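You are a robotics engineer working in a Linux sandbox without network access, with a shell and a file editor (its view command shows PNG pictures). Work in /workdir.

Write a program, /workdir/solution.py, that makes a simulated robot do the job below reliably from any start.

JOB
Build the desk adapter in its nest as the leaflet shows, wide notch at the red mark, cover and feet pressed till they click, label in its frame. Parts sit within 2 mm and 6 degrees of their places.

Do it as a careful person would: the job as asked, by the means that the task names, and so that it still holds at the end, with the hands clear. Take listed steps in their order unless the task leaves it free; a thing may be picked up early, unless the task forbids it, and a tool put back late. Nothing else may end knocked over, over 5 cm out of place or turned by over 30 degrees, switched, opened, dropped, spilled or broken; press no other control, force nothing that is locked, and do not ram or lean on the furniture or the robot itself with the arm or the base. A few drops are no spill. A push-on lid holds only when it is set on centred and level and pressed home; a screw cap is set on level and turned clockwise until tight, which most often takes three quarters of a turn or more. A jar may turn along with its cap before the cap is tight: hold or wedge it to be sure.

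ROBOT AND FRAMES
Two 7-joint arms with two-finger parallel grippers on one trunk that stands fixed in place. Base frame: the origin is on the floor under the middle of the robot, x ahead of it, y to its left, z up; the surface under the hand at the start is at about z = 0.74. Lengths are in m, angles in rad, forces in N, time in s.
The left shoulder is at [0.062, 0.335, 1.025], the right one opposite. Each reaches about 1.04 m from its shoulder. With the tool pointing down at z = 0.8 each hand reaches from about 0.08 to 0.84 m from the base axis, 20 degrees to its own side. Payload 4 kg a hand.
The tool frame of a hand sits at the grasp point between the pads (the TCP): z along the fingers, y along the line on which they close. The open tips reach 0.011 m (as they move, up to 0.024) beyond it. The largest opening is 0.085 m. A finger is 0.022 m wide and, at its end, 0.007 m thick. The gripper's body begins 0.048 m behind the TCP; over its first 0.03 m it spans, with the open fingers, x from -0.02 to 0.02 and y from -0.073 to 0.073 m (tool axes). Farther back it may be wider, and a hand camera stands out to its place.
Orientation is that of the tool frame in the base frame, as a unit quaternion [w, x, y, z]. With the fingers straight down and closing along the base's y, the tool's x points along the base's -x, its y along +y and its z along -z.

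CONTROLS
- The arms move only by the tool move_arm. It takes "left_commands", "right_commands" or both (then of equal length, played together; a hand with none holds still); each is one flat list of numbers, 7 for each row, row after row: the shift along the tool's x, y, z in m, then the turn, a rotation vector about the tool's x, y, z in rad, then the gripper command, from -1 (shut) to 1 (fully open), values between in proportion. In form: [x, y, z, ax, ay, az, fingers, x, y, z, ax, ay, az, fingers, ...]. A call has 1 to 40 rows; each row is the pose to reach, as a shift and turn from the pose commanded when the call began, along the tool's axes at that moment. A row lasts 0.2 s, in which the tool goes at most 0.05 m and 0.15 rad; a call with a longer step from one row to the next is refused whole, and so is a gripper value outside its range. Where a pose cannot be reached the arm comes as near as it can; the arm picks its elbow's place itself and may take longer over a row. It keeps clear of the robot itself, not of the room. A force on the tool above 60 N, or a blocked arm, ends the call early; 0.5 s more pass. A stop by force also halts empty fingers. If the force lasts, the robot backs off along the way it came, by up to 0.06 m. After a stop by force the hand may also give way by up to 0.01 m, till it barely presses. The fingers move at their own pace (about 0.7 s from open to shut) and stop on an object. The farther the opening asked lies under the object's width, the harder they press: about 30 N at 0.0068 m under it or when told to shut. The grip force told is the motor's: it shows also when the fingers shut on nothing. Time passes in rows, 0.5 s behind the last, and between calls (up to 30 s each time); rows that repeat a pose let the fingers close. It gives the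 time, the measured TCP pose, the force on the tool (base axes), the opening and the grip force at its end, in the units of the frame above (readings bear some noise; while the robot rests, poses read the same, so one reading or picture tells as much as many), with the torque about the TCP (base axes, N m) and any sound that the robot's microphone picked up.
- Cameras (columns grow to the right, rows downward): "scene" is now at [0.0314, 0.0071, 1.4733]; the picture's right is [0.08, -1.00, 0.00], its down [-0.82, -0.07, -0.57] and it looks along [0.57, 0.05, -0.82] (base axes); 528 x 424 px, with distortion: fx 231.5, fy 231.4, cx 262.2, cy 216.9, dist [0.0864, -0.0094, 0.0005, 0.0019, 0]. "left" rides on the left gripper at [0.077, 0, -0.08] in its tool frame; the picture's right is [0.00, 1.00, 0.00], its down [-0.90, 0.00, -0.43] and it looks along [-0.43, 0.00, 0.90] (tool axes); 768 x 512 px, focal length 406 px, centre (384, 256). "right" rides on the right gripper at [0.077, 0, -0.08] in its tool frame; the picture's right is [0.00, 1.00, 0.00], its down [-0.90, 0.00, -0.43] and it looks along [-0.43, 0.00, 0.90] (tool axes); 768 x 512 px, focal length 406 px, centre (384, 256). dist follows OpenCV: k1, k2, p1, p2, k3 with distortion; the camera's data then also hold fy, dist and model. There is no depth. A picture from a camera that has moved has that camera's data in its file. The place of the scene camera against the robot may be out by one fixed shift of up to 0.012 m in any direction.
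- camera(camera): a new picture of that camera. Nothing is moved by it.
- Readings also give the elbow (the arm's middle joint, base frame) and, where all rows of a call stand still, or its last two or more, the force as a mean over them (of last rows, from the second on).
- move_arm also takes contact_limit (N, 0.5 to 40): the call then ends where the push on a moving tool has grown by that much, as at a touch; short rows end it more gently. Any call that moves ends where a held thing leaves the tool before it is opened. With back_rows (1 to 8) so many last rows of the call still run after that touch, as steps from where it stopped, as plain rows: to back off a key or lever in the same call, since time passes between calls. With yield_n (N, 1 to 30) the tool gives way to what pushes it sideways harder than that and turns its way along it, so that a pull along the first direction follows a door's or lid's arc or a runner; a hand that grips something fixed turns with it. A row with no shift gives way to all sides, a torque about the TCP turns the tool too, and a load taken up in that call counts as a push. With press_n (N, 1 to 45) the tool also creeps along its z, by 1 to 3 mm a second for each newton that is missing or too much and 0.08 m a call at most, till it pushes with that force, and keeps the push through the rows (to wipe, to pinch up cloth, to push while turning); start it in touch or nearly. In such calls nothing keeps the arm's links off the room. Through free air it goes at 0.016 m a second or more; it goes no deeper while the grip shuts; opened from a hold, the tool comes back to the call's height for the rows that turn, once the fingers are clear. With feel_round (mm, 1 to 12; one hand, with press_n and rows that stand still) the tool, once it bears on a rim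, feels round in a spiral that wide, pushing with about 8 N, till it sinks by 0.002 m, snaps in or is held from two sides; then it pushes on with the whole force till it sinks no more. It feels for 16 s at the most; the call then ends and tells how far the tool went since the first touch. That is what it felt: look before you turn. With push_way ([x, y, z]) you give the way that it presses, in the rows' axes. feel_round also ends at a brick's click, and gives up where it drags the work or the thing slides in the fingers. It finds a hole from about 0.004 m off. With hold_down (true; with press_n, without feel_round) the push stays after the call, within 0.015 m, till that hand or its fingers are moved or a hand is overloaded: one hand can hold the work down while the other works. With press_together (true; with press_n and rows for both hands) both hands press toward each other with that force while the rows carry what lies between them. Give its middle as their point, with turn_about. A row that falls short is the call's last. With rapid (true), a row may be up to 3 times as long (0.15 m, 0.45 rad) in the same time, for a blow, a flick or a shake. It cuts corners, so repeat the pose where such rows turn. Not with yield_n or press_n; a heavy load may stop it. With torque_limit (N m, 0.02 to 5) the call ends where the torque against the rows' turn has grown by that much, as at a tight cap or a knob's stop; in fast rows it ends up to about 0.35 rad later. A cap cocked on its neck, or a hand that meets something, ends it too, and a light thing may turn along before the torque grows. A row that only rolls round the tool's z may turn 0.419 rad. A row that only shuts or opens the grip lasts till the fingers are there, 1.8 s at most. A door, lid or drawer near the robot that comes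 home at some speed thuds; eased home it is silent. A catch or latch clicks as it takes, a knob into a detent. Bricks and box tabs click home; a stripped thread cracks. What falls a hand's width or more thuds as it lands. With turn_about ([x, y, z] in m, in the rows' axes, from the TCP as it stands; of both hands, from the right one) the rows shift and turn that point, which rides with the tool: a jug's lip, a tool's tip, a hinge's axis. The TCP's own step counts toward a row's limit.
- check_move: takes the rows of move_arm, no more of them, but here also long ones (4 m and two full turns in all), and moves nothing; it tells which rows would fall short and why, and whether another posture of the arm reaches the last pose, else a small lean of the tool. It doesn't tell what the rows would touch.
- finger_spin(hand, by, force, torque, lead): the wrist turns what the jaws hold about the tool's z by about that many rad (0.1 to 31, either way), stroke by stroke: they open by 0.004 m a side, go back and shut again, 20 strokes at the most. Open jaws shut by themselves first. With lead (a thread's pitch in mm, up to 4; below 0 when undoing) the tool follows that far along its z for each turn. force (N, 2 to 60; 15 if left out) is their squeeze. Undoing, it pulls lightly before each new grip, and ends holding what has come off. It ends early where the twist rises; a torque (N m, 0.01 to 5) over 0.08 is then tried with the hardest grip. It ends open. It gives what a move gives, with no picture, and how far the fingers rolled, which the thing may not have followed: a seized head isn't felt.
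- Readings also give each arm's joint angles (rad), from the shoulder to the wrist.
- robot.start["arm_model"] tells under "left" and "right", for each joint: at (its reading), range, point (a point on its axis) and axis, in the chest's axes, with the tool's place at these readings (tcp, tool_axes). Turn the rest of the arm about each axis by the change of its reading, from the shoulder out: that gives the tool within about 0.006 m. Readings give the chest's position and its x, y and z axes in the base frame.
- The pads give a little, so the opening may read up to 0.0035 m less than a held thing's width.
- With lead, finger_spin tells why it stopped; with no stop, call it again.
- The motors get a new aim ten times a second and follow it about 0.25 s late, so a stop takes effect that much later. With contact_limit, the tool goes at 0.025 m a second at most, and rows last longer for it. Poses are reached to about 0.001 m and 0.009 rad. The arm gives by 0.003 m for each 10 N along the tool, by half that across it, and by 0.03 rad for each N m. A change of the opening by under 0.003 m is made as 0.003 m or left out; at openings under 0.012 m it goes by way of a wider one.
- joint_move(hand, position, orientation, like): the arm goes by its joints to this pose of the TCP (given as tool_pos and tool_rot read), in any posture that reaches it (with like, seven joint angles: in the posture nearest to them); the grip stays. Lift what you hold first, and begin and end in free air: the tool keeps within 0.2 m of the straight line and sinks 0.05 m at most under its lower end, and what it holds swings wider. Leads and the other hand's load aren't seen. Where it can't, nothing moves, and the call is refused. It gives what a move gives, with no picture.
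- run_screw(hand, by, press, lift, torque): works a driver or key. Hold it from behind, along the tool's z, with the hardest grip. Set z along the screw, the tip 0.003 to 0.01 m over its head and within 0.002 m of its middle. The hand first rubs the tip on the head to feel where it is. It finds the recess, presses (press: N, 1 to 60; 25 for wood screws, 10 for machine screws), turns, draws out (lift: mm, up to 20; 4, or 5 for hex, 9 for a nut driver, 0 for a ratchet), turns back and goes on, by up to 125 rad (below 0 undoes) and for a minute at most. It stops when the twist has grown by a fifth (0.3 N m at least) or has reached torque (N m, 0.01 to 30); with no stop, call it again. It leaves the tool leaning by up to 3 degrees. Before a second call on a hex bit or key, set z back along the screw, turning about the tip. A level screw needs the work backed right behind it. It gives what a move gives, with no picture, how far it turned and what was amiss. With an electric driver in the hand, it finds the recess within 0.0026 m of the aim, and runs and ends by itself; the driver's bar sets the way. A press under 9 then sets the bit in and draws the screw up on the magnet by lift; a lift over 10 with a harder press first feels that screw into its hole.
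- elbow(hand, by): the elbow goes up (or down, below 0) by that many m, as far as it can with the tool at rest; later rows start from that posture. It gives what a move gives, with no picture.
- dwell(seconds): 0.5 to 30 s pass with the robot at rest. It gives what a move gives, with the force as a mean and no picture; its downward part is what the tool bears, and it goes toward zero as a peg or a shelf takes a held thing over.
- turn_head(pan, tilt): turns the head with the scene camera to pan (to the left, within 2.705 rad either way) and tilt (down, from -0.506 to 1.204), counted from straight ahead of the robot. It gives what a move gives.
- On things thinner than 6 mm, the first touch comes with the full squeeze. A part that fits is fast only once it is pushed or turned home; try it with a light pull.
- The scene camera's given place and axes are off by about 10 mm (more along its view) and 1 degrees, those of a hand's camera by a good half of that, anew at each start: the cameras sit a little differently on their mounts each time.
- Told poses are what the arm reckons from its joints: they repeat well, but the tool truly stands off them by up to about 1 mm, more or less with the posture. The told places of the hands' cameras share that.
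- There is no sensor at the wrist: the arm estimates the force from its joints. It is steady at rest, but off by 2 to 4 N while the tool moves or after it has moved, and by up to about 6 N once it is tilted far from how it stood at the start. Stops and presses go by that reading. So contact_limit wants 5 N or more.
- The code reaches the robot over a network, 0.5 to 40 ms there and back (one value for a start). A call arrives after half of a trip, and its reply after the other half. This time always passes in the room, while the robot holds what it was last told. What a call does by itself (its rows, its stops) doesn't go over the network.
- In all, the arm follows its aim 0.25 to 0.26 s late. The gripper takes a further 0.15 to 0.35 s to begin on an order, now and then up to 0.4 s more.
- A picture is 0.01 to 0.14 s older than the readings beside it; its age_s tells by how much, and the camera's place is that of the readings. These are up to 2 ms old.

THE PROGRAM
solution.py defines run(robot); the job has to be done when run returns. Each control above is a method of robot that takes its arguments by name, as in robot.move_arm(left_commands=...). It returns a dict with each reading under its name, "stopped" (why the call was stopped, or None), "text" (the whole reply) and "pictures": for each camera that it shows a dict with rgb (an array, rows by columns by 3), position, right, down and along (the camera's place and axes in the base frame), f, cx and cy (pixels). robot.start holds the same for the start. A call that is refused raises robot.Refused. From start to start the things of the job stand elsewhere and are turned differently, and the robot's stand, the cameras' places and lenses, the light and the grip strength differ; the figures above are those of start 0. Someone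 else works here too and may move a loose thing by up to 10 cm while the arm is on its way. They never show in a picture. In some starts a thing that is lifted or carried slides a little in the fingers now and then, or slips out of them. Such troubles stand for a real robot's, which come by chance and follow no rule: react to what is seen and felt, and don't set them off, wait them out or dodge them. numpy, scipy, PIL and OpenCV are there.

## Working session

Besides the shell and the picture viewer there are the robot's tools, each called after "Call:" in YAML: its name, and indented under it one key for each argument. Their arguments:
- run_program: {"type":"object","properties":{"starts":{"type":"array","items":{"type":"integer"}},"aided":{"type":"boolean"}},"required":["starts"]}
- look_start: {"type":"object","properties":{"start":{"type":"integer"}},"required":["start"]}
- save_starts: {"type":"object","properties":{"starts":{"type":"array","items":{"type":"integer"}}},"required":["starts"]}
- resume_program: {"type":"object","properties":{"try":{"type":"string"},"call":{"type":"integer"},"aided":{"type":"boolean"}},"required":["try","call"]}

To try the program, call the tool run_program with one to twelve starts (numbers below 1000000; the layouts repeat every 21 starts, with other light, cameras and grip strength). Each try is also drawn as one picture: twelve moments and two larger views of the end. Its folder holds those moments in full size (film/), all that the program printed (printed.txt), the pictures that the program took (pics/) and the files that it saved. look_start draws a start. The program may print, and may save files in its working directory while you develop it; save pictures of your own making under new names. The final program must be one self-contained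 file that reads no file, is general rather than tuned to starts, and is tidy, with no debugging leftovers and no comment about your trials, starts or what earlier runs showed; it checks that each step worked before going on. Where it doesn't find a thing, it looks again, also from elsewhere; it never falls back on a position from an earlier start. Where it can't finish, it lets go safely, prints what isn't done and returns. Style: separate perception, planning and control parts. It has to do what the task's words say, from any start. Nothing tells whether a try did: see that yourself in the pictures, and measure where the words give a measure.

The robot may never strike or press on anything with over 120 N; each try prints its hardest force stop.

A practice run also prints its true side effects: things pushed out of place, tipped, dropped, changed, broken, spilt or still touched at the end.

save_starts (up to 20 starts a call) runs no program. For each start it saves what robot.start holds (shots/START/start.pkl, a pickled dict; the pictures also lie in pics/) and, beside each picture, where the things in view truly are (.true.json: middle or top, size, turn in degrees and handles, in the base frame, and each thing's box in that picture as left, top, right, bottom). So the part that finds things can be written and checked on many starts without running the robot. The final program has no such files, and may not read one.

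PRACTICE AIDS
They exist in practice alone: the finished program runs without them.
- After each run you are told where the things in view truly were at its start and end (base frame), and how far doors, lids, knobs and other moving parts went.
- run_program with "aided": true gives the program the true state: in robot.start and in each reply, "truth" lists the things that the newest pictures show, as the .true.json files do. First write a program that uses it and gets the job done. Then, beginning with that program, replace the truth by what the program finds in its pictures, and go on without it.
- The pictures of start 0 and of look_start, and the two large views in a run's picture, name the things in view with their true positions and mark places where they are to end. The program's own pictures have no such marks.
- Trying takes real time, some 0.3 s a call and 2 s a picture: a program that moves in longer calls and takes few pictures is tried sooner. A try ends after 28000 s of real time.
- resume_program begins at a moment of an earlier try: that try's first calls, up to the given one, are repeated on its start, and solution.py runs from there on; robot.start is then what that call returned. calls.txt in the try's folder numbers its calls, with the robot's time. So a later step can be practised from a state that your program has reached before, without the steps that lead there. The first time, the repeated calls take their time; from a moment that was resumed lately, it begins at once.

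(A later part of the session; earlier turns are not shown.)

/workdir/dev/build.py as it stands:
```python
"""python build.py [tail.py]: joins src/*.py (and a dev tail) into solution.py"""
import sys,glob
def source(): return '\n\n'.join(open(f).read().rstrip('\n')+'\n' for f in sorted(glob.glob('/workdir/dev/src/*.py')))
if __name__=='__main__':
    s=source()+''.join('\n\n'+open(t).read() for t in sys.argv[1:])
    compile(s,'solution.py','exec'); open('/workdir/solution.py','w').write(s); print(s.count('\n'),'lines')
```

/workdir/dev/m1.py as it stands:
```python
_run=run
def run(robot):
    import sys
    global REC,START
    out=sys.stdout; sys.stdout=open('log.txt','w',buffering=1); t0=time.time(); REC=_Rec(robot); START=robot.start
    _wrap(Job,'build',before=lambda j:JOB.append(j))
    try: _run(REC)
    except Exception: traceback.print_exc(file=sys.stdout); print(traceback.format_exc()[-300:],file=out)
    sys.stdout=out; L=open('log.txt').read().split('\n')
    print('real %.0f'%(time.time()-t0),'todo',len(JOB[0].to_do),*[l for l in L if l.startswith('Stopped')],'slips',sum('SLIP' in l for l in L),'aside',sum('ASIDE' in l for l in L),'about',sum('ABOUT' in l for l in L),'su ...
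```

```bash
cd /workdir/dev; rm -f e_tmp.py
python build.py tail.py hooks.py m1.py; python -m pyflakes /workdir/solution.py 2>&1 | head
```

```text
2599 lines
python3.13: No module named pyflakes
```

Call:
run_program:
  starts: [148,149,152,153,154,164]

```text
start 148: the program ran to its end; ended at 565 s after 367 calls; force stops 0; side effects: none; picture: runs/048_start148/film.png
truly, at the start (base frame, m): lower shell middle [0.464, 0.012, 0.749], turned 86.0 degrees; shield channel middle [0.727, -0.187, 0.752], turned 100.0 degrees; finished circuit board middle [0.611, -0.233, 0.75], turned -53.0 degrees; grey inlet middle [0.537, -0.097, 0.752], turned 100.0 degrees; orange output block middle [0.459, -0.258, 0.752], turned 58.0 degrees; blue thermal pad middle [0.747, 0.137, 0.759], turned -87.0 degrees; copper shield can middle [0.759, -0.288, 0.752], turned -133.0 degrees; rating label middle [0.536, 0.276, 0.816], turned -91.0 degrees; desk adapter cover middle [0.613, 0.127, 0.75], turned 93.0 degrees; rubber foot middle [0.688, 0.057, 0.746], turned 3.0 degrees; rubber foot middle [0.793, -0.025, 0.746], turned 115.0 degrees; rubber foot middle [0.77, -0.07, 0.746], turned 180.0 degrees; rubber foot middle [0.781, 0.028, 0.746], turned 50.0 degrees; label feeder middle [0.591, 0.275, 0.777], turned -91.0 degrees; mains inlet middle [0.582, 0.408, 0.758], turned -90.0 degrees; green capacitor middle [0.582, 0.453, 0.76], turned -90.0 degrees
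truly, at the end (base frame, m): lower shell middle [0.661, -0.015, 0.761], turned -90.0 degrees; rating label middle [0.662, -0.015, 0.791], turned -89.0 degrees; desk adapter cover middle [0.661, -0.015, 0.78], turned -90.0 degrees; rubber foot middle [0.71, 0.004, 0.793], turned 76.0 degrees; rubber foot middle [0.71, -0.034, 0.793], turned 93.0 degrees; rubber foot middle [0.612, 0.005, 0.793], turned 156.0 degrees; rubber foot middle [0.612, -0.033, 0.793], turned -15.0 degrees; green capacitor middle [0.582, 0.453, 0.76], turned -90.0 degrees; mains inlet middle [0.582, 0.408, 0.758], turned -90.0 degrees; blue film capacitor middle [0.582, 0.498, 0.757], turned -90.0 degrees; label feeder middle [0.591, 0.275, 0.777], turned -91.0 degrees; brown capacitor middle [0.646, 0.421, 0.764], turned -90.0 degrees; pink parts holder middle [0.65, 0.453, 0.745], turned -90.0 degrees; yellow transformer middle [0.712, 0.415, 0.762], turned -90.0 degrees; heat sink middle [0.712, 0.495, 0.762], turned -90.0 degrees
real 876 todo 0 slips 0 aside 0 about 0 surveys 1

start 149: the program ran to its end; ended at 526 s after 335 calls; force stops 0; side effects: none; picture: runs/048_start149/film.png
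truly, at the start (base frame, m): lower shell middle [0.435, 0.061, 0.749], turned 86.0 degrees; shield channel middle [0.525, -0.073, 0.752], turned -93.0 degrees; finished circuit board middle [0.676, -0.043, 0.75], turned 109.0 degrees; grey inlet middle [0.583, -0.135, 0.752], turned 10.0 degrees; orange output block middle [0.586, -0.184, 0.752], turned 134.0 degrees; blue thermal pad middle [0.713, 0.24, 0.759], turned -88.0 degrees; copper shield can middle [0.509, -0.166, 0.752], turned 159.0 degrees; rating label middle [0.536, 0.383, 0.816], turned -95.0 degrees; desk adapter cover middle [0.444, 0.174, 0.75], turned -44.0 degrees; rubber foot middle [0.746, 0.115, 0.746], turned 175.0 degrees; rubber foot middle [0.75, 0.397, 0.746], turned 155.0 degrees; rubber foot middle [0.497, 0.303, 0.746], turned -40.0 degrees; rubber foot middle [0.536, 0.282, 0.746], turned -155.0 degrees; label feeder middle [0.591, 0.379, 0.777], turned -95.0 degrees; small parts holder middle [0.711, 0.285, 0.749], turned -88.0 degrees
truly, at the end (base frame, m): lower shell middle [0.611, 0.084, 0.761], turned -90.0 degrees; grey inlet middle [0.664, 0.084, 0.767], turned -90.0 degrees; rating label middle [0.612, 0.084, 0.791], turned -89.0 degrees; desk adapter cover middle [0.611, 0.084, 0.78], turned -90.0 degrees; rubber foot middle [0.66, 0.104, 0.793], turned 153.0 degrees; rubber foot middle [0.562, 0.065, 0.793], turned -55.0 degrees; rubber foot middle [0.562, 0.103, 0.793], turned 99.0 degrees; rubber foot middle [0.66, 0.066, 0.793], turned 111.0 degrees; mains inlet middle [0.532, 0.508, 0.758], turned -90.0 degrees; green capacitor middle [0.532, 0.553, 0.76], turned -90.0 degrees; label feeder middle [0.591, 0.379, 0.777], turned -95.0 degrees; blue film capacitor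 middle [0.532, 0.598, 0.757], turned -90.0 degrees; brown capacitor middle [0.596, 0.521, 0.764], turned -90.0 degrees; pink parts holder middle [0.6, 0.553, 0.745], turned -90.0 degrees; yellow transformer middle [0.662, 0.515, 0.762], turned -90.0 degrees; heat sink middle [0.662, 0.595, 0.762], turned -90.0 degrees
real 840 todo 0 slips 0 aside 0 about 0 surveys 1

start 152: the program ran to its end; ended at 514 s after 345 calls; force stops 0; side effects: none; picture: runs/048_start152/film.png
truly, at the start (base frame, m): lower shell middle [0.415, 0.04, 0.749], turned 109.0 degrees; shield channel middle [0.626, -0.104, 0.752], turned 146.0 degrees; finished circuit board middle [0.711, -0.009, 0.75], turned -105.0 degrees; grey inlet middle [0.473, -0.092, 0.752], turned -81.0 degrees; orange output block middle [0.461, -0.047, 0.752], turned 14.0 degrees; blue thermal pad middle [0.702, 0.234, 0.759], turned -86.0 degrees; copper shield can middle [0.741, 0.123, 0.752], turned -178.0 degrees; rating label middle [0.485, 0.432, 0.816], turned -105.0 degrees; desk adapter cover middle [0.529, 0.275, 0.75], turned -86.0 degrees; rubber foot middle [0.385, 0.219, 0.746], turned -58.0 degrees; rubber foot middle [0.635, 0.289, 0.746], turned -50.0 degrees; rubber foot middle [0.433, 0.242, 0.746], turned -67.0 degrees; rubber foot middle [0.766, 0.363, 0.746], turned -57.0 degrees; label feeder middle [0.538, 0.419, 0.777], turned -105.0 degrees; small parts holder middle [0.699, 0.279, 0.749], turned -86.0 degrees; mains inlet middle [0.532, 0.558, 0.758], turned -90.0 degrees
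truly, at the end (base frame, m): lower shell middle [0.611, 0.135, 0.761], turned -90.0 degrees; grey inlet middle [0.664, 0.135, 0.767], turned -90.0 degrees; rating label middle [0.612, 0.135, 0.791], turned -91.0 degrees; desk adapter cover middle [0.611, 0.135, 0.78], turned -90.0 degrees; rubber foot middle [0.562, 0.154, 0.793], turned -150.0 degrees; rubber foot middle [0.66, 0.153, 0.793], turned -48.0 degrees; rubber foot middle [0.561, 0.116, 0.793], turned -159.0 degrees; rubber foot middle [0.659, 0.115, 0.793], turned 99.0 degrees; label feeder middle [0.538, 0.419, 0.777], turned -105.0 degrees; mains inlet middle [0.532, 0.558, 0.758], turned -90.0 degrees; green capacitor middle [0.532, 0.603, 0.76], turned -90.0 degrees; brown capacitor middle [0.596, 0.571, 0.764], turned -90.0 degrees; blue film capacitor middle [0.532, 0.648, 0.757], turned -90.0 degrees; pink parts holder middle [0.6, 0.603, 0.745], turned -90.0 degrees; yellow transformer middle [0.662, 0.565, 0.762], turned -90.0 degrees; heat sink middle [0.662, 0.645, 0.762], turned -90.0 degrees
real 864 todo 0 slips 0 aside 0 about 0 surveys 1

start 153: the program ran to its end; ended at 587 s after 376 calls; force stops 0; side effects: none; picture: runs/048_start153/film.png
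truly, at the start (base frame, m): lower shell middle [0.537, -0.354, 0.749], turned 95.0 degrees; shield channel middle [0.782, -0.294, 0.752], turned 85.0 degrees; finished circuit board middle [0.467, -0.022, 0.75], turned -173.0 degrees; grey inlet middle [0.472, -0.165, 0.752], turned 55.0 degrees; orange output block middle [0.645, -0.229, 0.752], turned -92.0 degrees; blue thermal pad middle [0.683, 0.11, 0.759], turned -94.0 degrees; copper shield can middle [0.733, -0.178, 0.752], turned 117.0 degrees; rating label middle [0.478, 0.246, 0.816], turned -58.0 degrees; desk adapter cover middle [0.555, 0.113, 0.75], turned -84.0 degrees; rubber foot middle [0.384, -0.005, 0.746], turned 132.0 degrees; rubber foot middle [0.719, 0.269, 0.746], turned -118.0 degrees; rubber foot middle [0.756, 0.2, 0.746], turned -159.0 degrees; label feeder middle [0.525, 0.275, 0.777], turned -58.0 degrees; small parts holder middle [0.686, 0.155, 0.749], turned -94.0 degrees; mains inlet middle [0.532, 0.408, 0.758], turned -90.0 degrees; brown capacitor middle [0.596, 0.421, 0.764], turned -90.0 degrees
truly, at the end (base frame, m): lower shell middle [0.611, -0.015, 0.761], turned -90.0 degrees; grey inlet middle [0.664, -0.015, 0.767], turned -91.0 degrees; rating label middle [0.61, -0.015, 0.791], turned -92.0 degrees; desk adapter cover middle [0.611, -0.015, 0.78], turned -90.0 degrees; rubber foot middle [0.66, -0.035, 0.793], turned 38.0 degrees; rubber foot middle [0.562, -0.034, 0.793], turned 151.0 degrees; rubber foot middle [0.66, 0.003, 0.793], turned -33.0 degrees; rubber foot middle [0.562, 0.004, 0.793], turned -95.0 degrees; green capacitor middle [0.532, 0.453, 0.76], turned -90.0 degrees; mains inlet middle [0.532, 0.408, 0.758], turned -90.0 degrees; blue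 film capacitor middle [0.532, 0.498, 0.757], turned -90.0 degrees; label feeder middle [0.525, 0.275, 0.777], turned -58.0 degrees; brown capacitor middle [0.596, 0.421, 0.764], turned -90.0 degrees; green capacitor middle [0.596, 0.501, 0.76], turned -90.0 degrees; pink parts holder middle [0.6, 0.453, 0.745], turned -90.0 degrees; yellow transformer middle [0.662, 0.415, 0.762], turned -90.0 degrees
real 944 todo 0 slips 1 aside 0 about 2 surveys 1

start 154: the program ran to its end; ended at 743 s after 451 calls; force stops 0; side effects: none; picture: runs/048_start154/film.png
truly, at the start (base frame, m): lower shell middle [0.557, 0.021, 0.749], turned -170.0 degrees; shield channel middle [0.35, 0.095, 0.752], turned 140.0 degrees; finished circuit board middle [0.718, 0.056, 0.75], turned -38.0 degrees; grey inlet middle [0.622, -0.177, 0.752], turned 57.0 degrees; orange output block middle [0.575, -0.178, 0.752], turned -97.0 degrees; blue thermal pad middle [0.726, 0.282, 0.759], turned -89.0 degrees; copper shield can middle [0.549, -0.127, 0.752], turned -13.0 degrees; rating label middle [0.511, 0.48, 0.816], turned -79.0 degrees; desk adapter cover middle [0.537, 0.316, 0.75], turned -94.0 degrees; rubber foot middle [0.456, 0.196, 0.746], turned -33.0 degrees; rubber foot middle [0.378, 0.302, 0.746], turned -162.0 degrees; rubber foot middle [0.497, 0.162, 0.746], turned -176.0 degrees; small parts holder middle [0.726, 0.327, 0.749], turned -89.0 degrees; label feeder middle [0.565, 0.491, 0.777], turned -79.0 degrees; leaflet middle [0.895, 0.197, 0.873], turned -90.0 degrees
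truly, at the end (base frame, m): lower shell middle [0.611, 0.185, 0.761], turned -90.0 degrees; grey inlet middle [0.664, 0.185, 0.767], turned -90.0 degrees; rating label middle [0.61, 0.184, 0.791], turned -91.0 degrees; desk adapter cover middle [0.611, 0.185, 0.78], turned -90.0 degrees; rubber foot middle [0.561, 0.166, 0.793], turned -120.0 degrees; rubber foot middle [0.659, 0.165, 0.793], turned 105.0 degrees; rubber foot middle [0.562, 0.204, 0.793], turned -22.0 degrees; rubber foot middle [0.66, 0.203, 0.793], turned -151.0 degrees; label feeder middle [0.565, 0.491, 0.777], turned -79.0 degrees; mains inlet middle [0.532, 0.608, 0.758], turned -90.0 degrees; pink parts holder middle [0.6, 0.653, 0.745], turned -90.0 degrees; yellow transformer middle [0.662, 0.615, 0.762], turned -90.0 degrees; small parts holder middle [0.726, 0.327, 0.749], turned -89.0 degrees
real 1188 todo 0 slips 3 aside 0 about 3 surveys 2

start 164: the program ran to its end; ended at 643 s after 398 calls; force stops 0; side effects: none; picture: runs/048_start164/film.png
truly, at the start (base frame, m): lower shell middle [0.463, -0.072, 0.749], turned 37.0 degrees; shield channel middle [0.649, -0.122, 0.752], turned -15.0 degrees; finished circuit board middle [0.433, -0.247, 0.75], turned 96.0 degrees; grey inlet middle [0.768, -0.293, 0.752], turned 139.0 degrees; orange output block middle [0.69, -0.216, 0.752], turned -26.0 degrees; blue thermal pad middle [0.726, 0.151, 0.759], turned -85.0 degrees; copper shield can middle [0.796, -0.064, 0.752], turned 14.0 degrees; rating label middle [0.469, 0.315, 0.816], turned -103.0 degrees; desk adapter cover middle [0.459, 0.086, 0.75], turned 105.0 degrees; rubber foot middle [0.748, 0.309, 0.746], turned -90.0 degrees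; rubber foot middle [0.731, -0.111, 0.746], turned 175.0 degrees; rubber foot middle [0.737, -0.045, 0.746], turned 13.0 degrees; rubber foot middle [0.603, 0.167, 0.746], turned 121.0 degrees; label feeder middle [0.523, 0.303, 0.777], turned -103.0 degrees; mains inlet middle [0.582, 0.458, 0.758], turned -90.0 degrees; small parts holder middle [0.722, 0.196, 0.749], turned -85.0 degrees
truly, at the end (base frame, m): lower shell middle [0.661, 0.034, 0.761], turned -90.0 degrees; desk adapter cover middle [0.661, 0.034, 0.78], turned -89.0 degrees; rubber foot middle [0.71, 0.016, 0.793], turned -59.0 degrees; rubber foot middle [0.709, 0.054, 0.793], turned -116.0 degrees; rubber foot middle [0.612, 0.015, 0.793], turned -78.0 degrees; rubber foot middle [0.611, 0.053, 0.793], turned 29.0 degrees; label feeder middle [0.523, 0.303, 0.777], turned -103.0 degrees; mains inlet middle [0.582, 0.458, 0.758], turned -90.0 degrees; green capacitor middle [0.582, 0.503, 0.76], turned -90.0 degrees; blue film capacitor middle [0.582, 0.548, 0.757], turned -90.0 degrees; brown capacitor middle [0.646, 0.471, 0.764], turned -90.0 degrees; green capacitor middle [0.646, 0.551, 0.76], turned -90.0 degrees; pink parts holder middle [0.65, 0.503, 0.745], turned -90.0 degrees; yellow transformer middle [0.712, 0.465, 0.762], turned -90.0 degrees; heat sink middle [0.712, 0.545, 0.762], turned -90.0 degrees
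real 1066 todo 1 Stopped: the label does not lie true in its frame. Not done: label. slips 0 aside 0 about 0 surveys 1
```

```bash
cd /workdir/dev; sed -n '/=== LABEL/,$p' /workdir/runs/048_start164/log.txt | cut -c1-220; ls /workdir/runs/048_start164 | grep -v '^p0' | tr '\n' ' '; ls /workdir/runs/048_start164 | grep '^p0' | tail -22 | tr '\n' ' '
```

```text
 338   530 === LABEL
 340   533 close True feeder [526.21 302.21 738.78] y-103 t0 s0.89 m0.31
 342   544  UNFOLD True right [1.194, 0.932, -0.021, 2.046, -0.38, -1.421, 1.642]
 346   552  probe True F [ 3.9 -0.4 -5.8] end [ 0.33 -0.27  0.93]
 348   554  probe True F [ 3.1 -0.7 -6.6] end [ 1.23 -0.98  0.59]
 351   558 L take True [430.3  323.99 825.5 ] [ 0.37 -0.09 -0.01  0.12 -0.03  0.74]
 360   572  probe False F [ 1.8  0.1 -2.8] end [-0.   -0.23  4.04]
 360   572 L down True lead [0. 0. 0.] at [-0.14 -0.36  0.92  0.33  0.46  0.45]
      #362 {'contact_limit': 5} stopped in row 5 (left hand): the force on the tool changed by as much as was asked; the commanded pose now lies on the row's line, as far along as the tool got
 362   575  probe False F [-2.1  0.7  1.3] end [-0.38  1.61  6.3 ]
 364   577 L pin [-0.43 -0.12  0.31] F [-5.   2.2  9.5]
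 368   584 L peel True
 372   599  UNFOLD True right [-0.349, 0.14, 0.012, 1.887, 0.002, 1.114, 0.361]
      #375 {'contact_limit': 6} stopped in row 4 (left hand): the force on the tool changed by as much as was asked; the commanded pose now lies on the row's line, as far along as the tool got
 375   605  probe False F [-0.6 -0.4  0.2] end [-0.42 -0.25 14.09]
 377   609 PRESS False
      #380 {'contact_limit': 6} stopped in row 4 (left hand): the force on the tool changed by as much as was asked; the commanded pose now lies on the row's line, as far along as the tool got
 380   613  probe False F [-0.6  0.4  0.4] end [-1.02 -0.7  14.07]
 382   617 PRESS False
      #387 {'contact_limit': 6} stopped in row 4 (left hand): the force on the tool changed by as much as was asked; the commanded pose now lies on the row's line, as far along as the tool got
 387   623  probe False F [ 1.3 -0.2 -1.4] end [-0.11  0.8  15.46]
 389   627 PRESS False
 391   628 inspect False [ 0.06  4.93  7.66  0.43 -0.04 -0.  ] m0.77 free [ 0.06  5.7   9.13  1.39 -0.07  0.01] m0.61 tint 0.00/25
 395   634 inspect False [-1.67  1.57  2.27 -2.64 -4.07 -0.62] m0.64 free [-0.8   1.37  0.83 -5.28 -4.51 -2.8 ] m0.50 tint 0.00/25
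 397   639 inspect False [ 1.59  0.33  2.15 -0.2   5.38  0.26] m0.52 free [ 1.24  0.85  1.16 -2.98  4.87  0.81] m0.50 tint 0.00/25
Stopped: the label does not lie true in its frame. Not done: label.
calls.txt film film.png log.txt pics printed.txt snap00.pk snap01.pk snap02.pk snap03.pk snap04.pk snap05.pk snap06.pk snap07.pk snap08.pk snap09.pk snap10.pk snap11.pk snap12.pk solution.py p0307.pk p0310.pk p0316.pk p0318.pk p0321.pk p0325.pk p0328.pk p0330.pk p0332.pk p0338.pk p0340.pk p0344.pk p0347.pk p0351.pk p0355.pk p0357.pk p0359.pk p0364.pk p0367.pk p0391.pk p0395.pk p0397.pk 
```

View /workdir/runs/048_start164/film.png

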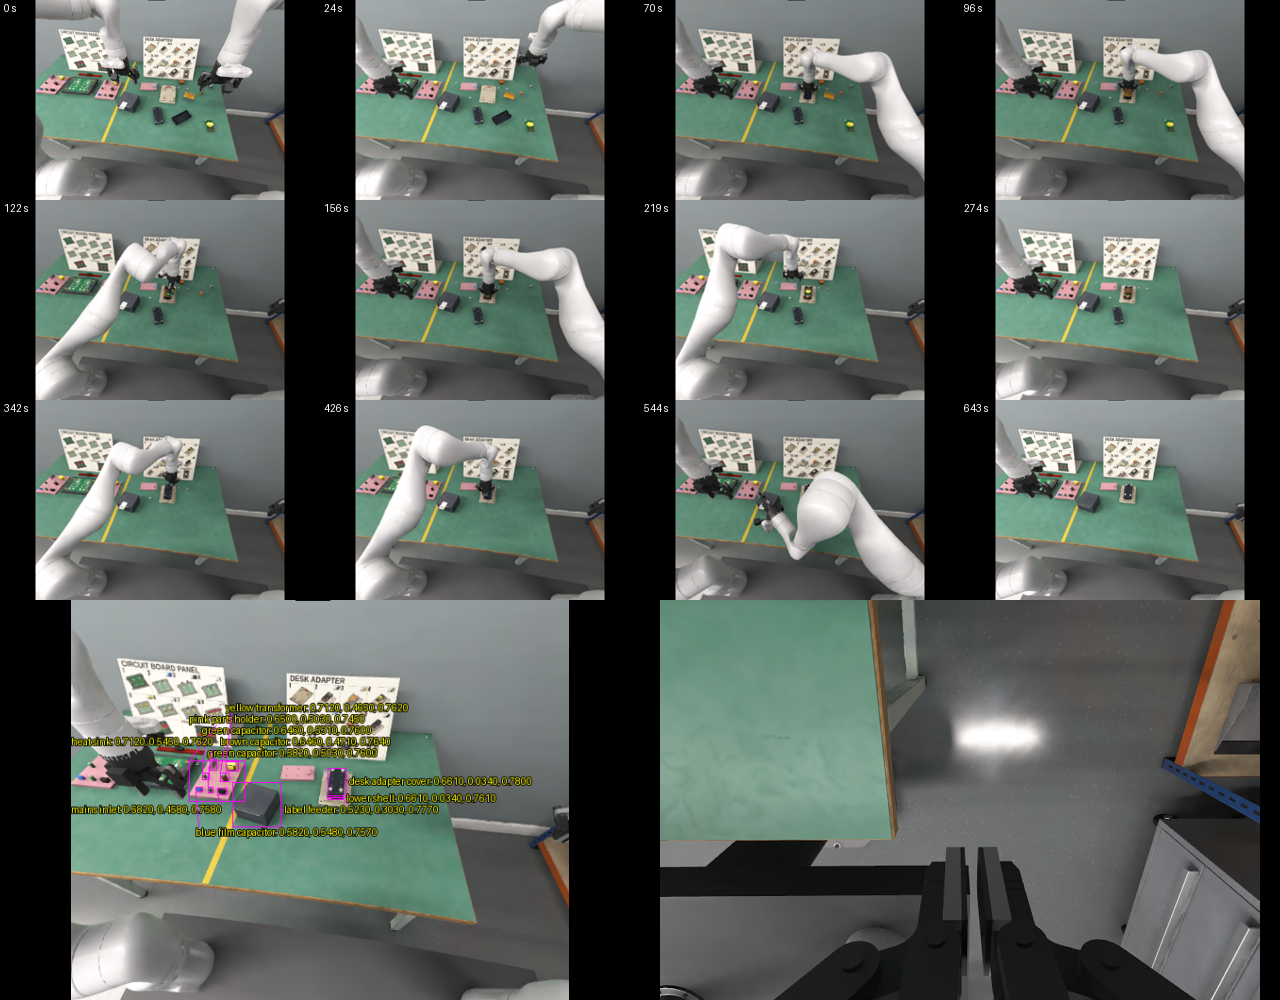

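```bash
cd /workdir/dev; cat pm.py | head -30; python pm.py 048.164 359 364 367 391 395 397
```

```text
"""pm.py run n n n [-b x0,y0,x1,y1] [-s scale] [-c cols]: montage of saved pictures"""
import pickle,cv2,numpy as np,glob,sys
a=sys.argv[1:]; o={}
while len(a)>3 and a[-2].startswith('-'): o[a[-2]]=a[-1]; a=a[:-2]
r,_,s=a[0].partition('.'); d=glob.glob('/workdir/runs/%03d_start%s'%(int(r),s or '*'))[0]
x0,y0,x1,y1=eval(o.get('-b','0,0,768,512')); c=int(o.get('-c',3)); ims=[]
import os
for n in a[1:]:
    n=str(min((int(os.path.basename(f)[1:5]) for f in glob.glob(d+'/p????.pk')),key=lambda k:abs(k-int(n)-0.1)))
    im=cv2.imdecode(pickle.load(open(d+'/p%04d.pk'%int(n),'rb'))['jpg'],1)[y0:y1,x0:x1,::-1]
    im=cv2.resize((255*(im/255.)**float(o.get('-g',.8))).astype('u1'),None,fx=float(o.get('-s',1)),fy=float(o.get('-s',1)),interpolation=cv2.INTER_CUBIC)
    ims.append(cv2.putText(im,n,(4,16),0,.5,(0,255,255),1))
c=min(c,len(ims)); ims+=[ims[0]*0]*(-len(ims)%c)
cv2.imwrite('/workdir/dev/v.png',np.vstack([np.hstack(ims[k:k+c]) for k in range(0,len(ims),c)]))
```

View /workdir/dev/v.png

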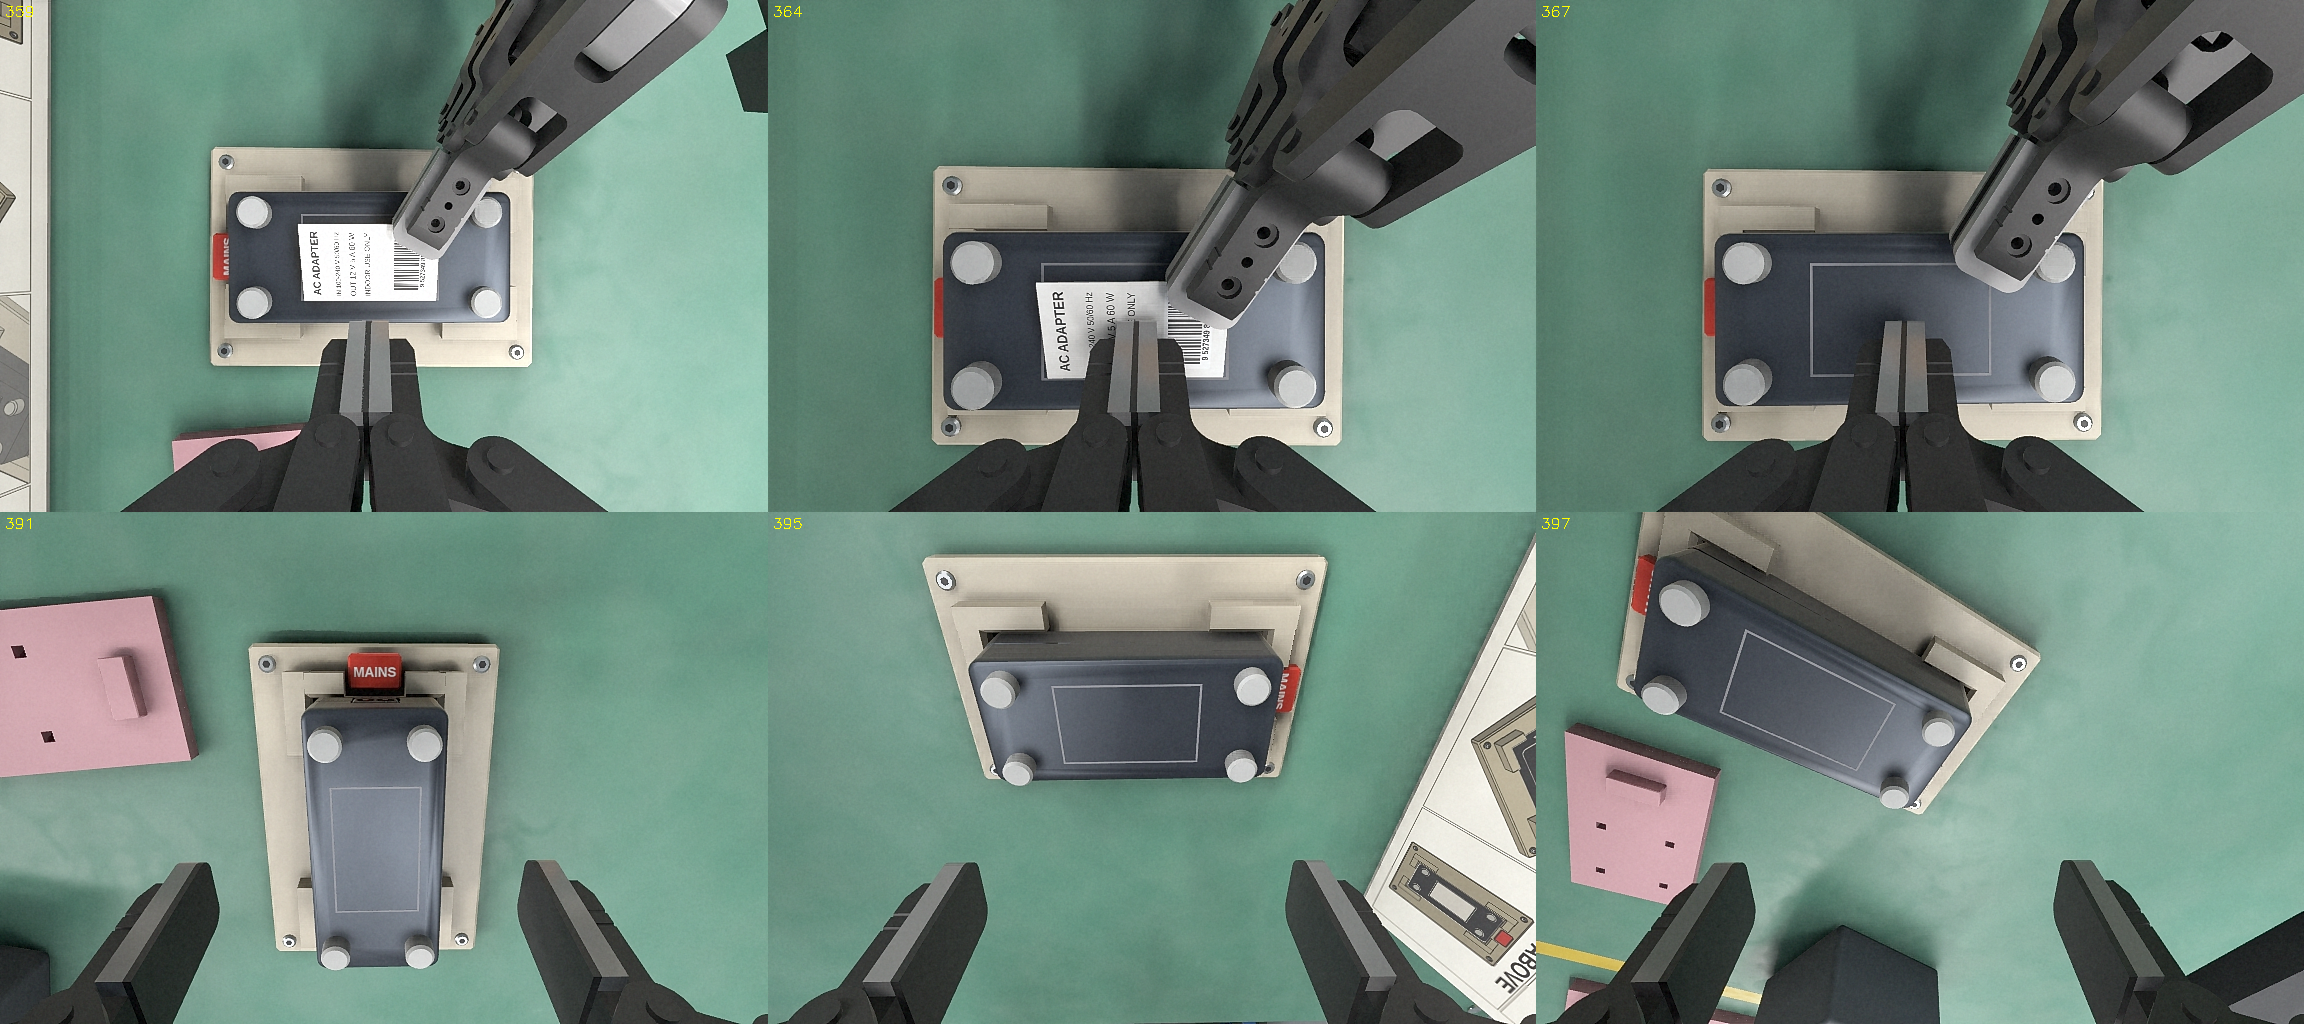

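```bash
cd /workdir/dev; for s in 148 149 152 153 154; do echo == $s; sed -n '/=== LABEL/,$p' /workdir/runs/048_start$s/log.txt | grep -v '#\|UNFOLD\|close\|PRESS' | cut -c1-150 | tail -n +4; done; sed -n '355,399p' /workdir/runs/048_start164/calls.txt | cut -c1-250
```

```text
== 148
 315   478 L take True [495.74 276.46 825.36] [ 0.08  0.38  0.    0.09 -0.01 -0.21]
 324   492  probe True F [ 1.3 -2.7  1.9] end [0.47 0.04 2.39]
 324   492 L down True lead [0. 0. 0.] at [-0.46 -0.31  0.01  0.12 -0.    0.15]
 326   495  probe False F [ 1.  -0.8  2. ] end [0.87 0.8  7.69]
 328   498 L pin [ 0.91  0.06 -0.27] F [0.2 0.2 9.3]
 337   506  probe False F [ 0.3 -0.7  1.7] end [ 1.31 -0.51  4.26]
 337   506 L down True lead [-0.36 -0.02  0.11] at [-0.01  0.17  0.55  0.15  0.3   0.13]
 339   509  probe False F [-0.3 -1.5  2.4] end [-1.31  0.37  5.82]
 341   511 L pin [-0.18  0.54  1.39] F [-2.7  0.   9.8]
 345   518 L peel True
 352   540  probe False F [ 0.9 -0.3  1.2] end [0.21 0.13 7.21]
 357   548  probe False F [-0.8  0.5  3. ] end [ 0.61 -1.11  6.26]
 362   556  probe False F [-1.3  1.   0.6] end [-0.59  0.48  4.21]
 366   562 inspect True [ 0.03  1.38 -0.02  0.    0.    1.14] m0.99 free [ 0.04  1.38 -0.03  0.02  0.24  1.12] m0.99 tint 0.98/25
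== 149
 296   454 L take True [496.71 386.9  826.2 ] [ 0.85  0.44 -0.01 -0.01  0.01 -0.29]
 305   468  probe True F [ 0.5 -1.1  1.9] end [ 0.39 -0.62  1.41]
 305   468 L down True lead [0. 0. 0.] at [-0.04  0.21 -0.04  0.06 -0.22  0.03]
 307   472  probe False F [-1.4  0.9  0.6] end [-0.15  0.97  5.63]
 309   474 L pin [0.36 0.47 0.33] F [-4.2  2.2  9.3]
 313   480 L peel True
 320   501  probe False F [-0.3  0.   1.9] end [ 0.03 -0.13  3.37]
 325   509  probe False F [-0.7 -0.2  1. ] end [ 0.76 -0.1   2.99]
 330   518  probe False F [-0.9 -0.4  1. ] end [ 0.26 -0.25  2.94]
 334   523 inspect True [ 0.49  1.39 -0.11  0.01  0.    0.24] m0.97 free [-0.29  3.16  4.66 -0.42  0.74  0.14] m0.89 tint 0.94/25
== 152
 304   439 L take True [445.6  443.5  826.84] [-0.07 -0.22 -0.01  0.08 -0.01  0.34]
 313   452  probe True F [-0.9 -5.3 -2.2] end [ 1.06 -0.93  1.79]
 313   452 L down True lead [0. 0. 0.] at [-0.26  0.52 -0.83 -0.27  0.08 -0.01]
 315   456  probe False F [0.  0.5 0.2] end [-0.74 -0.03  6.89]
 317   458 L pin [-0.23  0.57 -0.25] F [-2.6  1.3  9.6]
 321   464 L peel True
 330   489  probe False F [ 0.3 -0.5  0.6] end [2.75 1.77 4.52]
 335   497  probe False F [-0.7  1.2 -0.5] end [-0.06  0.95  2.77]
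 340   505  probe False F [-0.3  0.6 -0.5] end [-0.06 -0.11  3.36]
 344   511 inspect True [ 0.04  1.48  0.06 -0.01 -0.   -0.48] m0.97 free [ 0.06  4.92  7.6   0.68 -0.86  0.14] m0.85 tint 0.80/25
== 153
 335   512 L take True [445.25 224.28 826.08] [ 0.58 -0.52  0.    0.03 -0.01  0.18]
 344   525  probe True F [-2.7 -4.   3.2] end [-0.29 -0.05  1.86]
 344   525 L down True lead [0. 0. 0.] at [-0.22  0.36  0.18  0.05  0.05  0.03]
 346   529  probe False F [-2.2  1.2 -0.9] end [1.66 0.16 5.72]
 348   531 L pin [-0.13 -0.27 -1.37] F [-3.9  2.9  9.8]
 352   537 L peel True
 359   559  probe False F [0.2 1.2 1.9] end [ 0.32 -0.31  5.41]
 364   567  probe False F [-1.9  1.1  1.3] end [1.32 0.51 3.05]
 369   575  probe False F [-0.9  1.3  0.7] end [-0.26  0.14  2.57]
 373   580 inspect True [-0.06  0.28  0.25 -0.05 -0.01 -1.94] m0.94 free [-0.08  0.81  1.21  0.16  0.05 -1.95] m0.99 tint 0.98/25
== 154
 412   673 L take True [472.13 473.75 825.97] [-0.65 -0.1  -0.01  0.1  -0.02  0.01]
 421   686  probe True F [ 1.7 -2.5  2.3] end [ 0.29 -0.47  1.4 ]
 421   686 L down True lead [0. 0. 0.] at [-0.23 -0.36 -0.9   0.04  0.21  0.05]
 423   689  probe False F [ 0.5 -0.3  1. ] end [-0.69  1.24  2.66]
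 425   691 L pin [ 0.23 -0.62 -0.33] F [-2.4  0.8 10.9]
 429   698 L peel True
 436   718  probe False F [ 1.4 -1.7  2.7] end [ 0.29 -1.42  5.34]
 441   726  probe False F [-0.5 -0.3  2.4] end [ 0.19 -0.92  4.83]
 446   734  probe False F [ 2.  -0.9 -0.3] end [-0.11  0.09  5.55]
 450   740 inspect True [ 0.92  0.29 -0.05  0.02 -0.   -0.63] m0.98 free [-0.24  5.52  7.62  2.19 -1.14 -0.25] m0.93 tint 0.96/25
355 566.7 s camera
356 568.4 s move_arm
357 568.4 s camera
358 569.7 s move_arm
359 569.7 s camera
360 571.6 s move_arm
361 573.5 s move_arm
362 575.0 s move_arm
363 577.1 s move_arm
364 577.1 s camera
365 578.5 s move_arm
366 582.5 s move_arm
367 582.5 s camera
368 584.2 s move_arm
369 585.9 s move_arm
370 589.4 s move_arm
371 591.5 s move_arm
372 599.2 s joint_move
373 602.8 s move_arm
374 604.1 s move_arm
375 605.3 s move_arm
376 607.4 s move_arm
377 609.1 s move_arm
378 610.2 s move_arm
379 611.5 s move_arm
380 612.8 s move_arm
381 614.9 s move_arm
382 616.6 s move_arm
383 617.9 s move_arm
384 619.2 s move_arm
385 620.4 s move_arm
386 621.7 s move_arm
387 623.0 s move_arm
388 625.1 s move_arm
389 626.8 s move_arm
390 628.5 s move_arm
391 628.5 s camera
392 632.0 s move_arm
393 633.3 s move_arm
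394 634.2 s move_arm
395 634.2 s camera
396 639.1 s move_arm
397 639.1 s camera
398 642.5 s move_arm
```

```bash
cd /workdir/dev; cat x_l7.py; cat cfg.py; sed -n '/^class Pinch/,/^class Planner/p' src/41_grips.py; grep -n "def pinch" -A32 src/41_grips.py; ls /workdir/runs/048_start164/film /workdir/runs/048_start164/pics | head -30
```

```text
def run(robot):
    job,i=_load(robot,SNAP); h=job.hands; a,w=h.arms['right'],h.arms['left']; b=job.bench
    for x in (a,w): x.read(robot.start); x.picture(); x.aim=x.pose; x.opening=0.0
    h.last=w; lab=Thing(LABEL,b.the(FEEDER).T@LABEL_ON_FEEDER); b.things.append(lab); pinch=h.planner.pinch(lab,b.place_for(LABEL_STEP))
    W=Labelling(h,lab,pinch); lab.T=pinch.slanted(b.place_for(LABEL_STEP))
    def tell(s):
        p=w.picture(); sight_work(b,p); place=b.place_for(LABEL_STEP); t=_truth('rating')[0]
        seen=sight_leaning(p,place@pinch.far@frame(R=turn(-pinch.edge*t[3]*DEG*EY))@inv(pinch.far),place@pinch.far,W.screens); o=None
        if seen is not None: e=inv(place)@seen@pinch.far; o=_st(step_between(frame(),flat(*e[:2,3],0,yaw_of(e))@inv(pinch.far)))[[0,1,5]]
        print(s,t[1:],o,w.force,a.force,'w%.1f'%(a.width*1e3))
    tell('touch'); exec(PLAN); h.rise(w,0.03); tell('rise')
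SNAP='/workdir/runs/036_start118/snap12.pk'; WEAK=1
class Pinch:
    """How the label is carried: by which hand, watched by which, and the tool's pose in the label's frame."""
    side: str
    watcher: str
    grip: np.ndarray
    edge: float  # the sign of the label's x at the edge that is held
    opening: float = 0.016

    @property
    def far(self):
        """The middle of the edge that isn't held, in the label's frame."""
        return frame(-self.edge * LABEL.face[0] * EX)

    def slanted(self, place):
        """The label with its far edge on its place, and the held edge high enough for the lower finger."""
        return place @ self.far @ frame(R=turn(-self.edge * 22 * DEG * EY)) @ inv(self.far)

    def watcher_axes(self, T):
        return hand_axes(yaw_of(T) + np.pi * (self.edge < 0), 25 * DEG)

    def watching(self, T):
        """The watcher's tool pose with its camera straight over a label at T, leaning away from the other hand."""
        R = self.watcher_axes(T)
        return frame(T[:3, 3] + 0.18 * EZ - R @ MOUNT[:3, 3], R)


def way_out(take, slanted):
    """The way along which the hand leaves a grip, at the rate at which it gets clear."""
    return -1.5 * take[:3, 2] if slanted else EZ


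def fingertip_on(point, R):
    """The tool pose with the axes R in which the shut finger tips, whose corners are round, stand on this point."""
    corner = -5.8 * MM * np.sign(round(R[2, 0], 2)) * R[:, 0] + (tip_beyond(0) - 5.1 * MM) * R[:, 2]
    return frame(point - corner + 5.1 * MM * EZ, R)


def equal_poses(kind, T):
    """The poses that can't be told from T. A round thing that lies has only two with its x level."""
    if kind.alike == 0 and abs(T[2, 2]) < 0.95:
        T = T @ flat(0, 0, 0, np.arctan2(-T[2, 0], T[2, 1]))
    count = kind.alike or (16 if abs(T[2, 2]) >= 0.95 else 2)
    return [T @ flat(0, 0, 0, 2 * np.pi * k / count) for k in range(count)]


def pad_drop(R, width):
    """How far the pads reach under the middle of their ends when the tool has these axes."""
    across, along = abs(R[2, 0]), abs(R[2, 2])
    return 5.8 * MM * across + 5.1 * MM * (np.hypot(across, along) - along) + (width / 2 + 7 * MM) * abs(R[2, 1])


SEATS = grid((0.008, 0.001), (0.006, 0.00025)) + [0, 0.006]  # across the pads, and behind their ends


def seat_grip(kind, R, width, start, goal, level):
    """The deepest grip with the tool's axes R that keeps the pads off what is under the thing at both ends.

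    Returns it in the thing's frame, with how well it holds, and how far over the goal it has to let go.
    """
    centre, spare = EZ * kind.hold[0], []
    for T in (start, goal):
        axes = T[:3, :3] @ R
        if tilt_of(T) < 0.3 and T[2, 3] > level + kind.stand - 3.5 * MM:
            room = kind.hold[0] - kind.hold[1]
        else:
            room = centre @ T[2, :3] - (solid_points(kind) @ T[2, :3]).min() - 0.7 * MM
        spare.append(room - pad_drop(axes, width) + SEATS @ axes[2, [0, 2]])
    drop = np.maximum(0, -spare[1])
    fits = (spare[0] >= 0) & (drop <= (5 * MM if tilt_of(goal) > 0.3 else 0))
    merit = np.where(fits, SEATS[:, 1] - 0.6 * abs(SEATS[:, 0]) - 0.8 * drop, -np.inf)
    across, depth = SEATS[merit.argmax()]
    return frame(centre + across * R[:, 0] + (depth - tip_beyond(width) - MM) * R[:, 2], R), merit.max(), drop[merit.argmax()]


class Planner:
243:    def pinch(self, label, place):
244-        """How one hand, held level, takes the label by a long edge while the other watches; None if it can't."""
245-        best = np.inf, None
246-        for side, angle, y in itertools.product(self.linkages, np.array([0, 10, 20, 30]) * DEG, mm(-18, -21)):
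247-            other = next(name for name in self.linkages if name != side)
248-            edge = np.sign((self.linkages[side].shoulder - self.linkages[other].shoulder) @ label.T[:3, 0])
249-            along = np.array([-edge * np.cos(angle), np.sin(angle), 0])
250-            R = np.stack([np.cross(edge * EZ, along), edge * EZ, along], 1)
251-            pinch = Pinch(side, other, frame([edge * 10 * MM, y, 0.7 * MM] - tip_beyond(0) * along, R), edge)
252-            take, give = label.T @ pinch.grip, pinch.slanted(place) @ pinch.grip
253-            room = min(self.room(backed(take, back), pinch.opening, label, self.bench.the(FEEDER)) for back in (0, 0.02, 0.04))
254-            cost = sum(self.linkages[side].strain(T) for T in (take, backed(take, 0.04), give, backed(give, 0.04)))
255-            cost += sum(self.linkages[other].strain(pinch.watching(T)) for T in (label.T, place))
256-            cost += angle + (y < -20 * MM) / 2 + max(0, 1 - room / (8 * MM))
257-            cost += abs(self.linkages[side].angles(take)[4] - self.linkages[side].angles(give)[4]) ** 2
258-            if room > 3 * MM and self.room(take, pinch.opening, label) > MM and self.room(give, 0, label) > 0:
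259-                best = min(best, (cost, pinch), key=lambda pair: pair[0])
260-        return best[1]
261-
262-    def can_reach(self, side, T, width, thing):
263-        """Whether the hand that holds this thing can go to T."""
264-        return self.effort(side, T) < np.inf and self.room(T, width, thing) > -0.5 * MM
265-
266-    def free_spots(self, thing):
267-        """Bare places on the bench, well away from all else, nearest to the middle between the arms first."""
268-        bench, reach = self.bench, norm(thing.kind.shape.bounds[1, :2]) + 0.025
269-        left = norm((bench.cells - thing.middle)[..., :2], axis=-1) < reach
270-        gaps = cv2.distanceTransform(np.uint8((bench.bare > 0.5) | left), cv2.DIST_L2, 3) * 5 * MM
271-        middle = np.mean([linkage.shoulder for linkage in self.linkages.values()], 0) + 0.4 * EX
272-        spots = []
273-        for cell in sorted(bench.cells[gaps > reach], key=lambda cell: norm(cell - middle)):
274-            if all(norm(cell - spot) > 0.06 for spot in spots) and \
275-                    clearance(np.r_[cell, reach][None], bench.solids(thing)) > 0 and len(spots) < 5:
/workdir/runs/048_start164/film:
00_0s.png
01_24s.png
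02_70s.png
03_96s.png
04_122s.png
05_156s.png
06_219s.png
07_274s.png
08_342s.png
09_426s.png
10_544s.png
11_643s.png

/workdir/runs/048_start164/pics:
000_left.json
000_left.png
000_right.json
000_right.png
000_scene.json
000_scene.png
007_left.json
007_left.png
009_left.json
009_left.png
012_left.json
012_left.png
016_right.json
016_right.png
018_right.json
```

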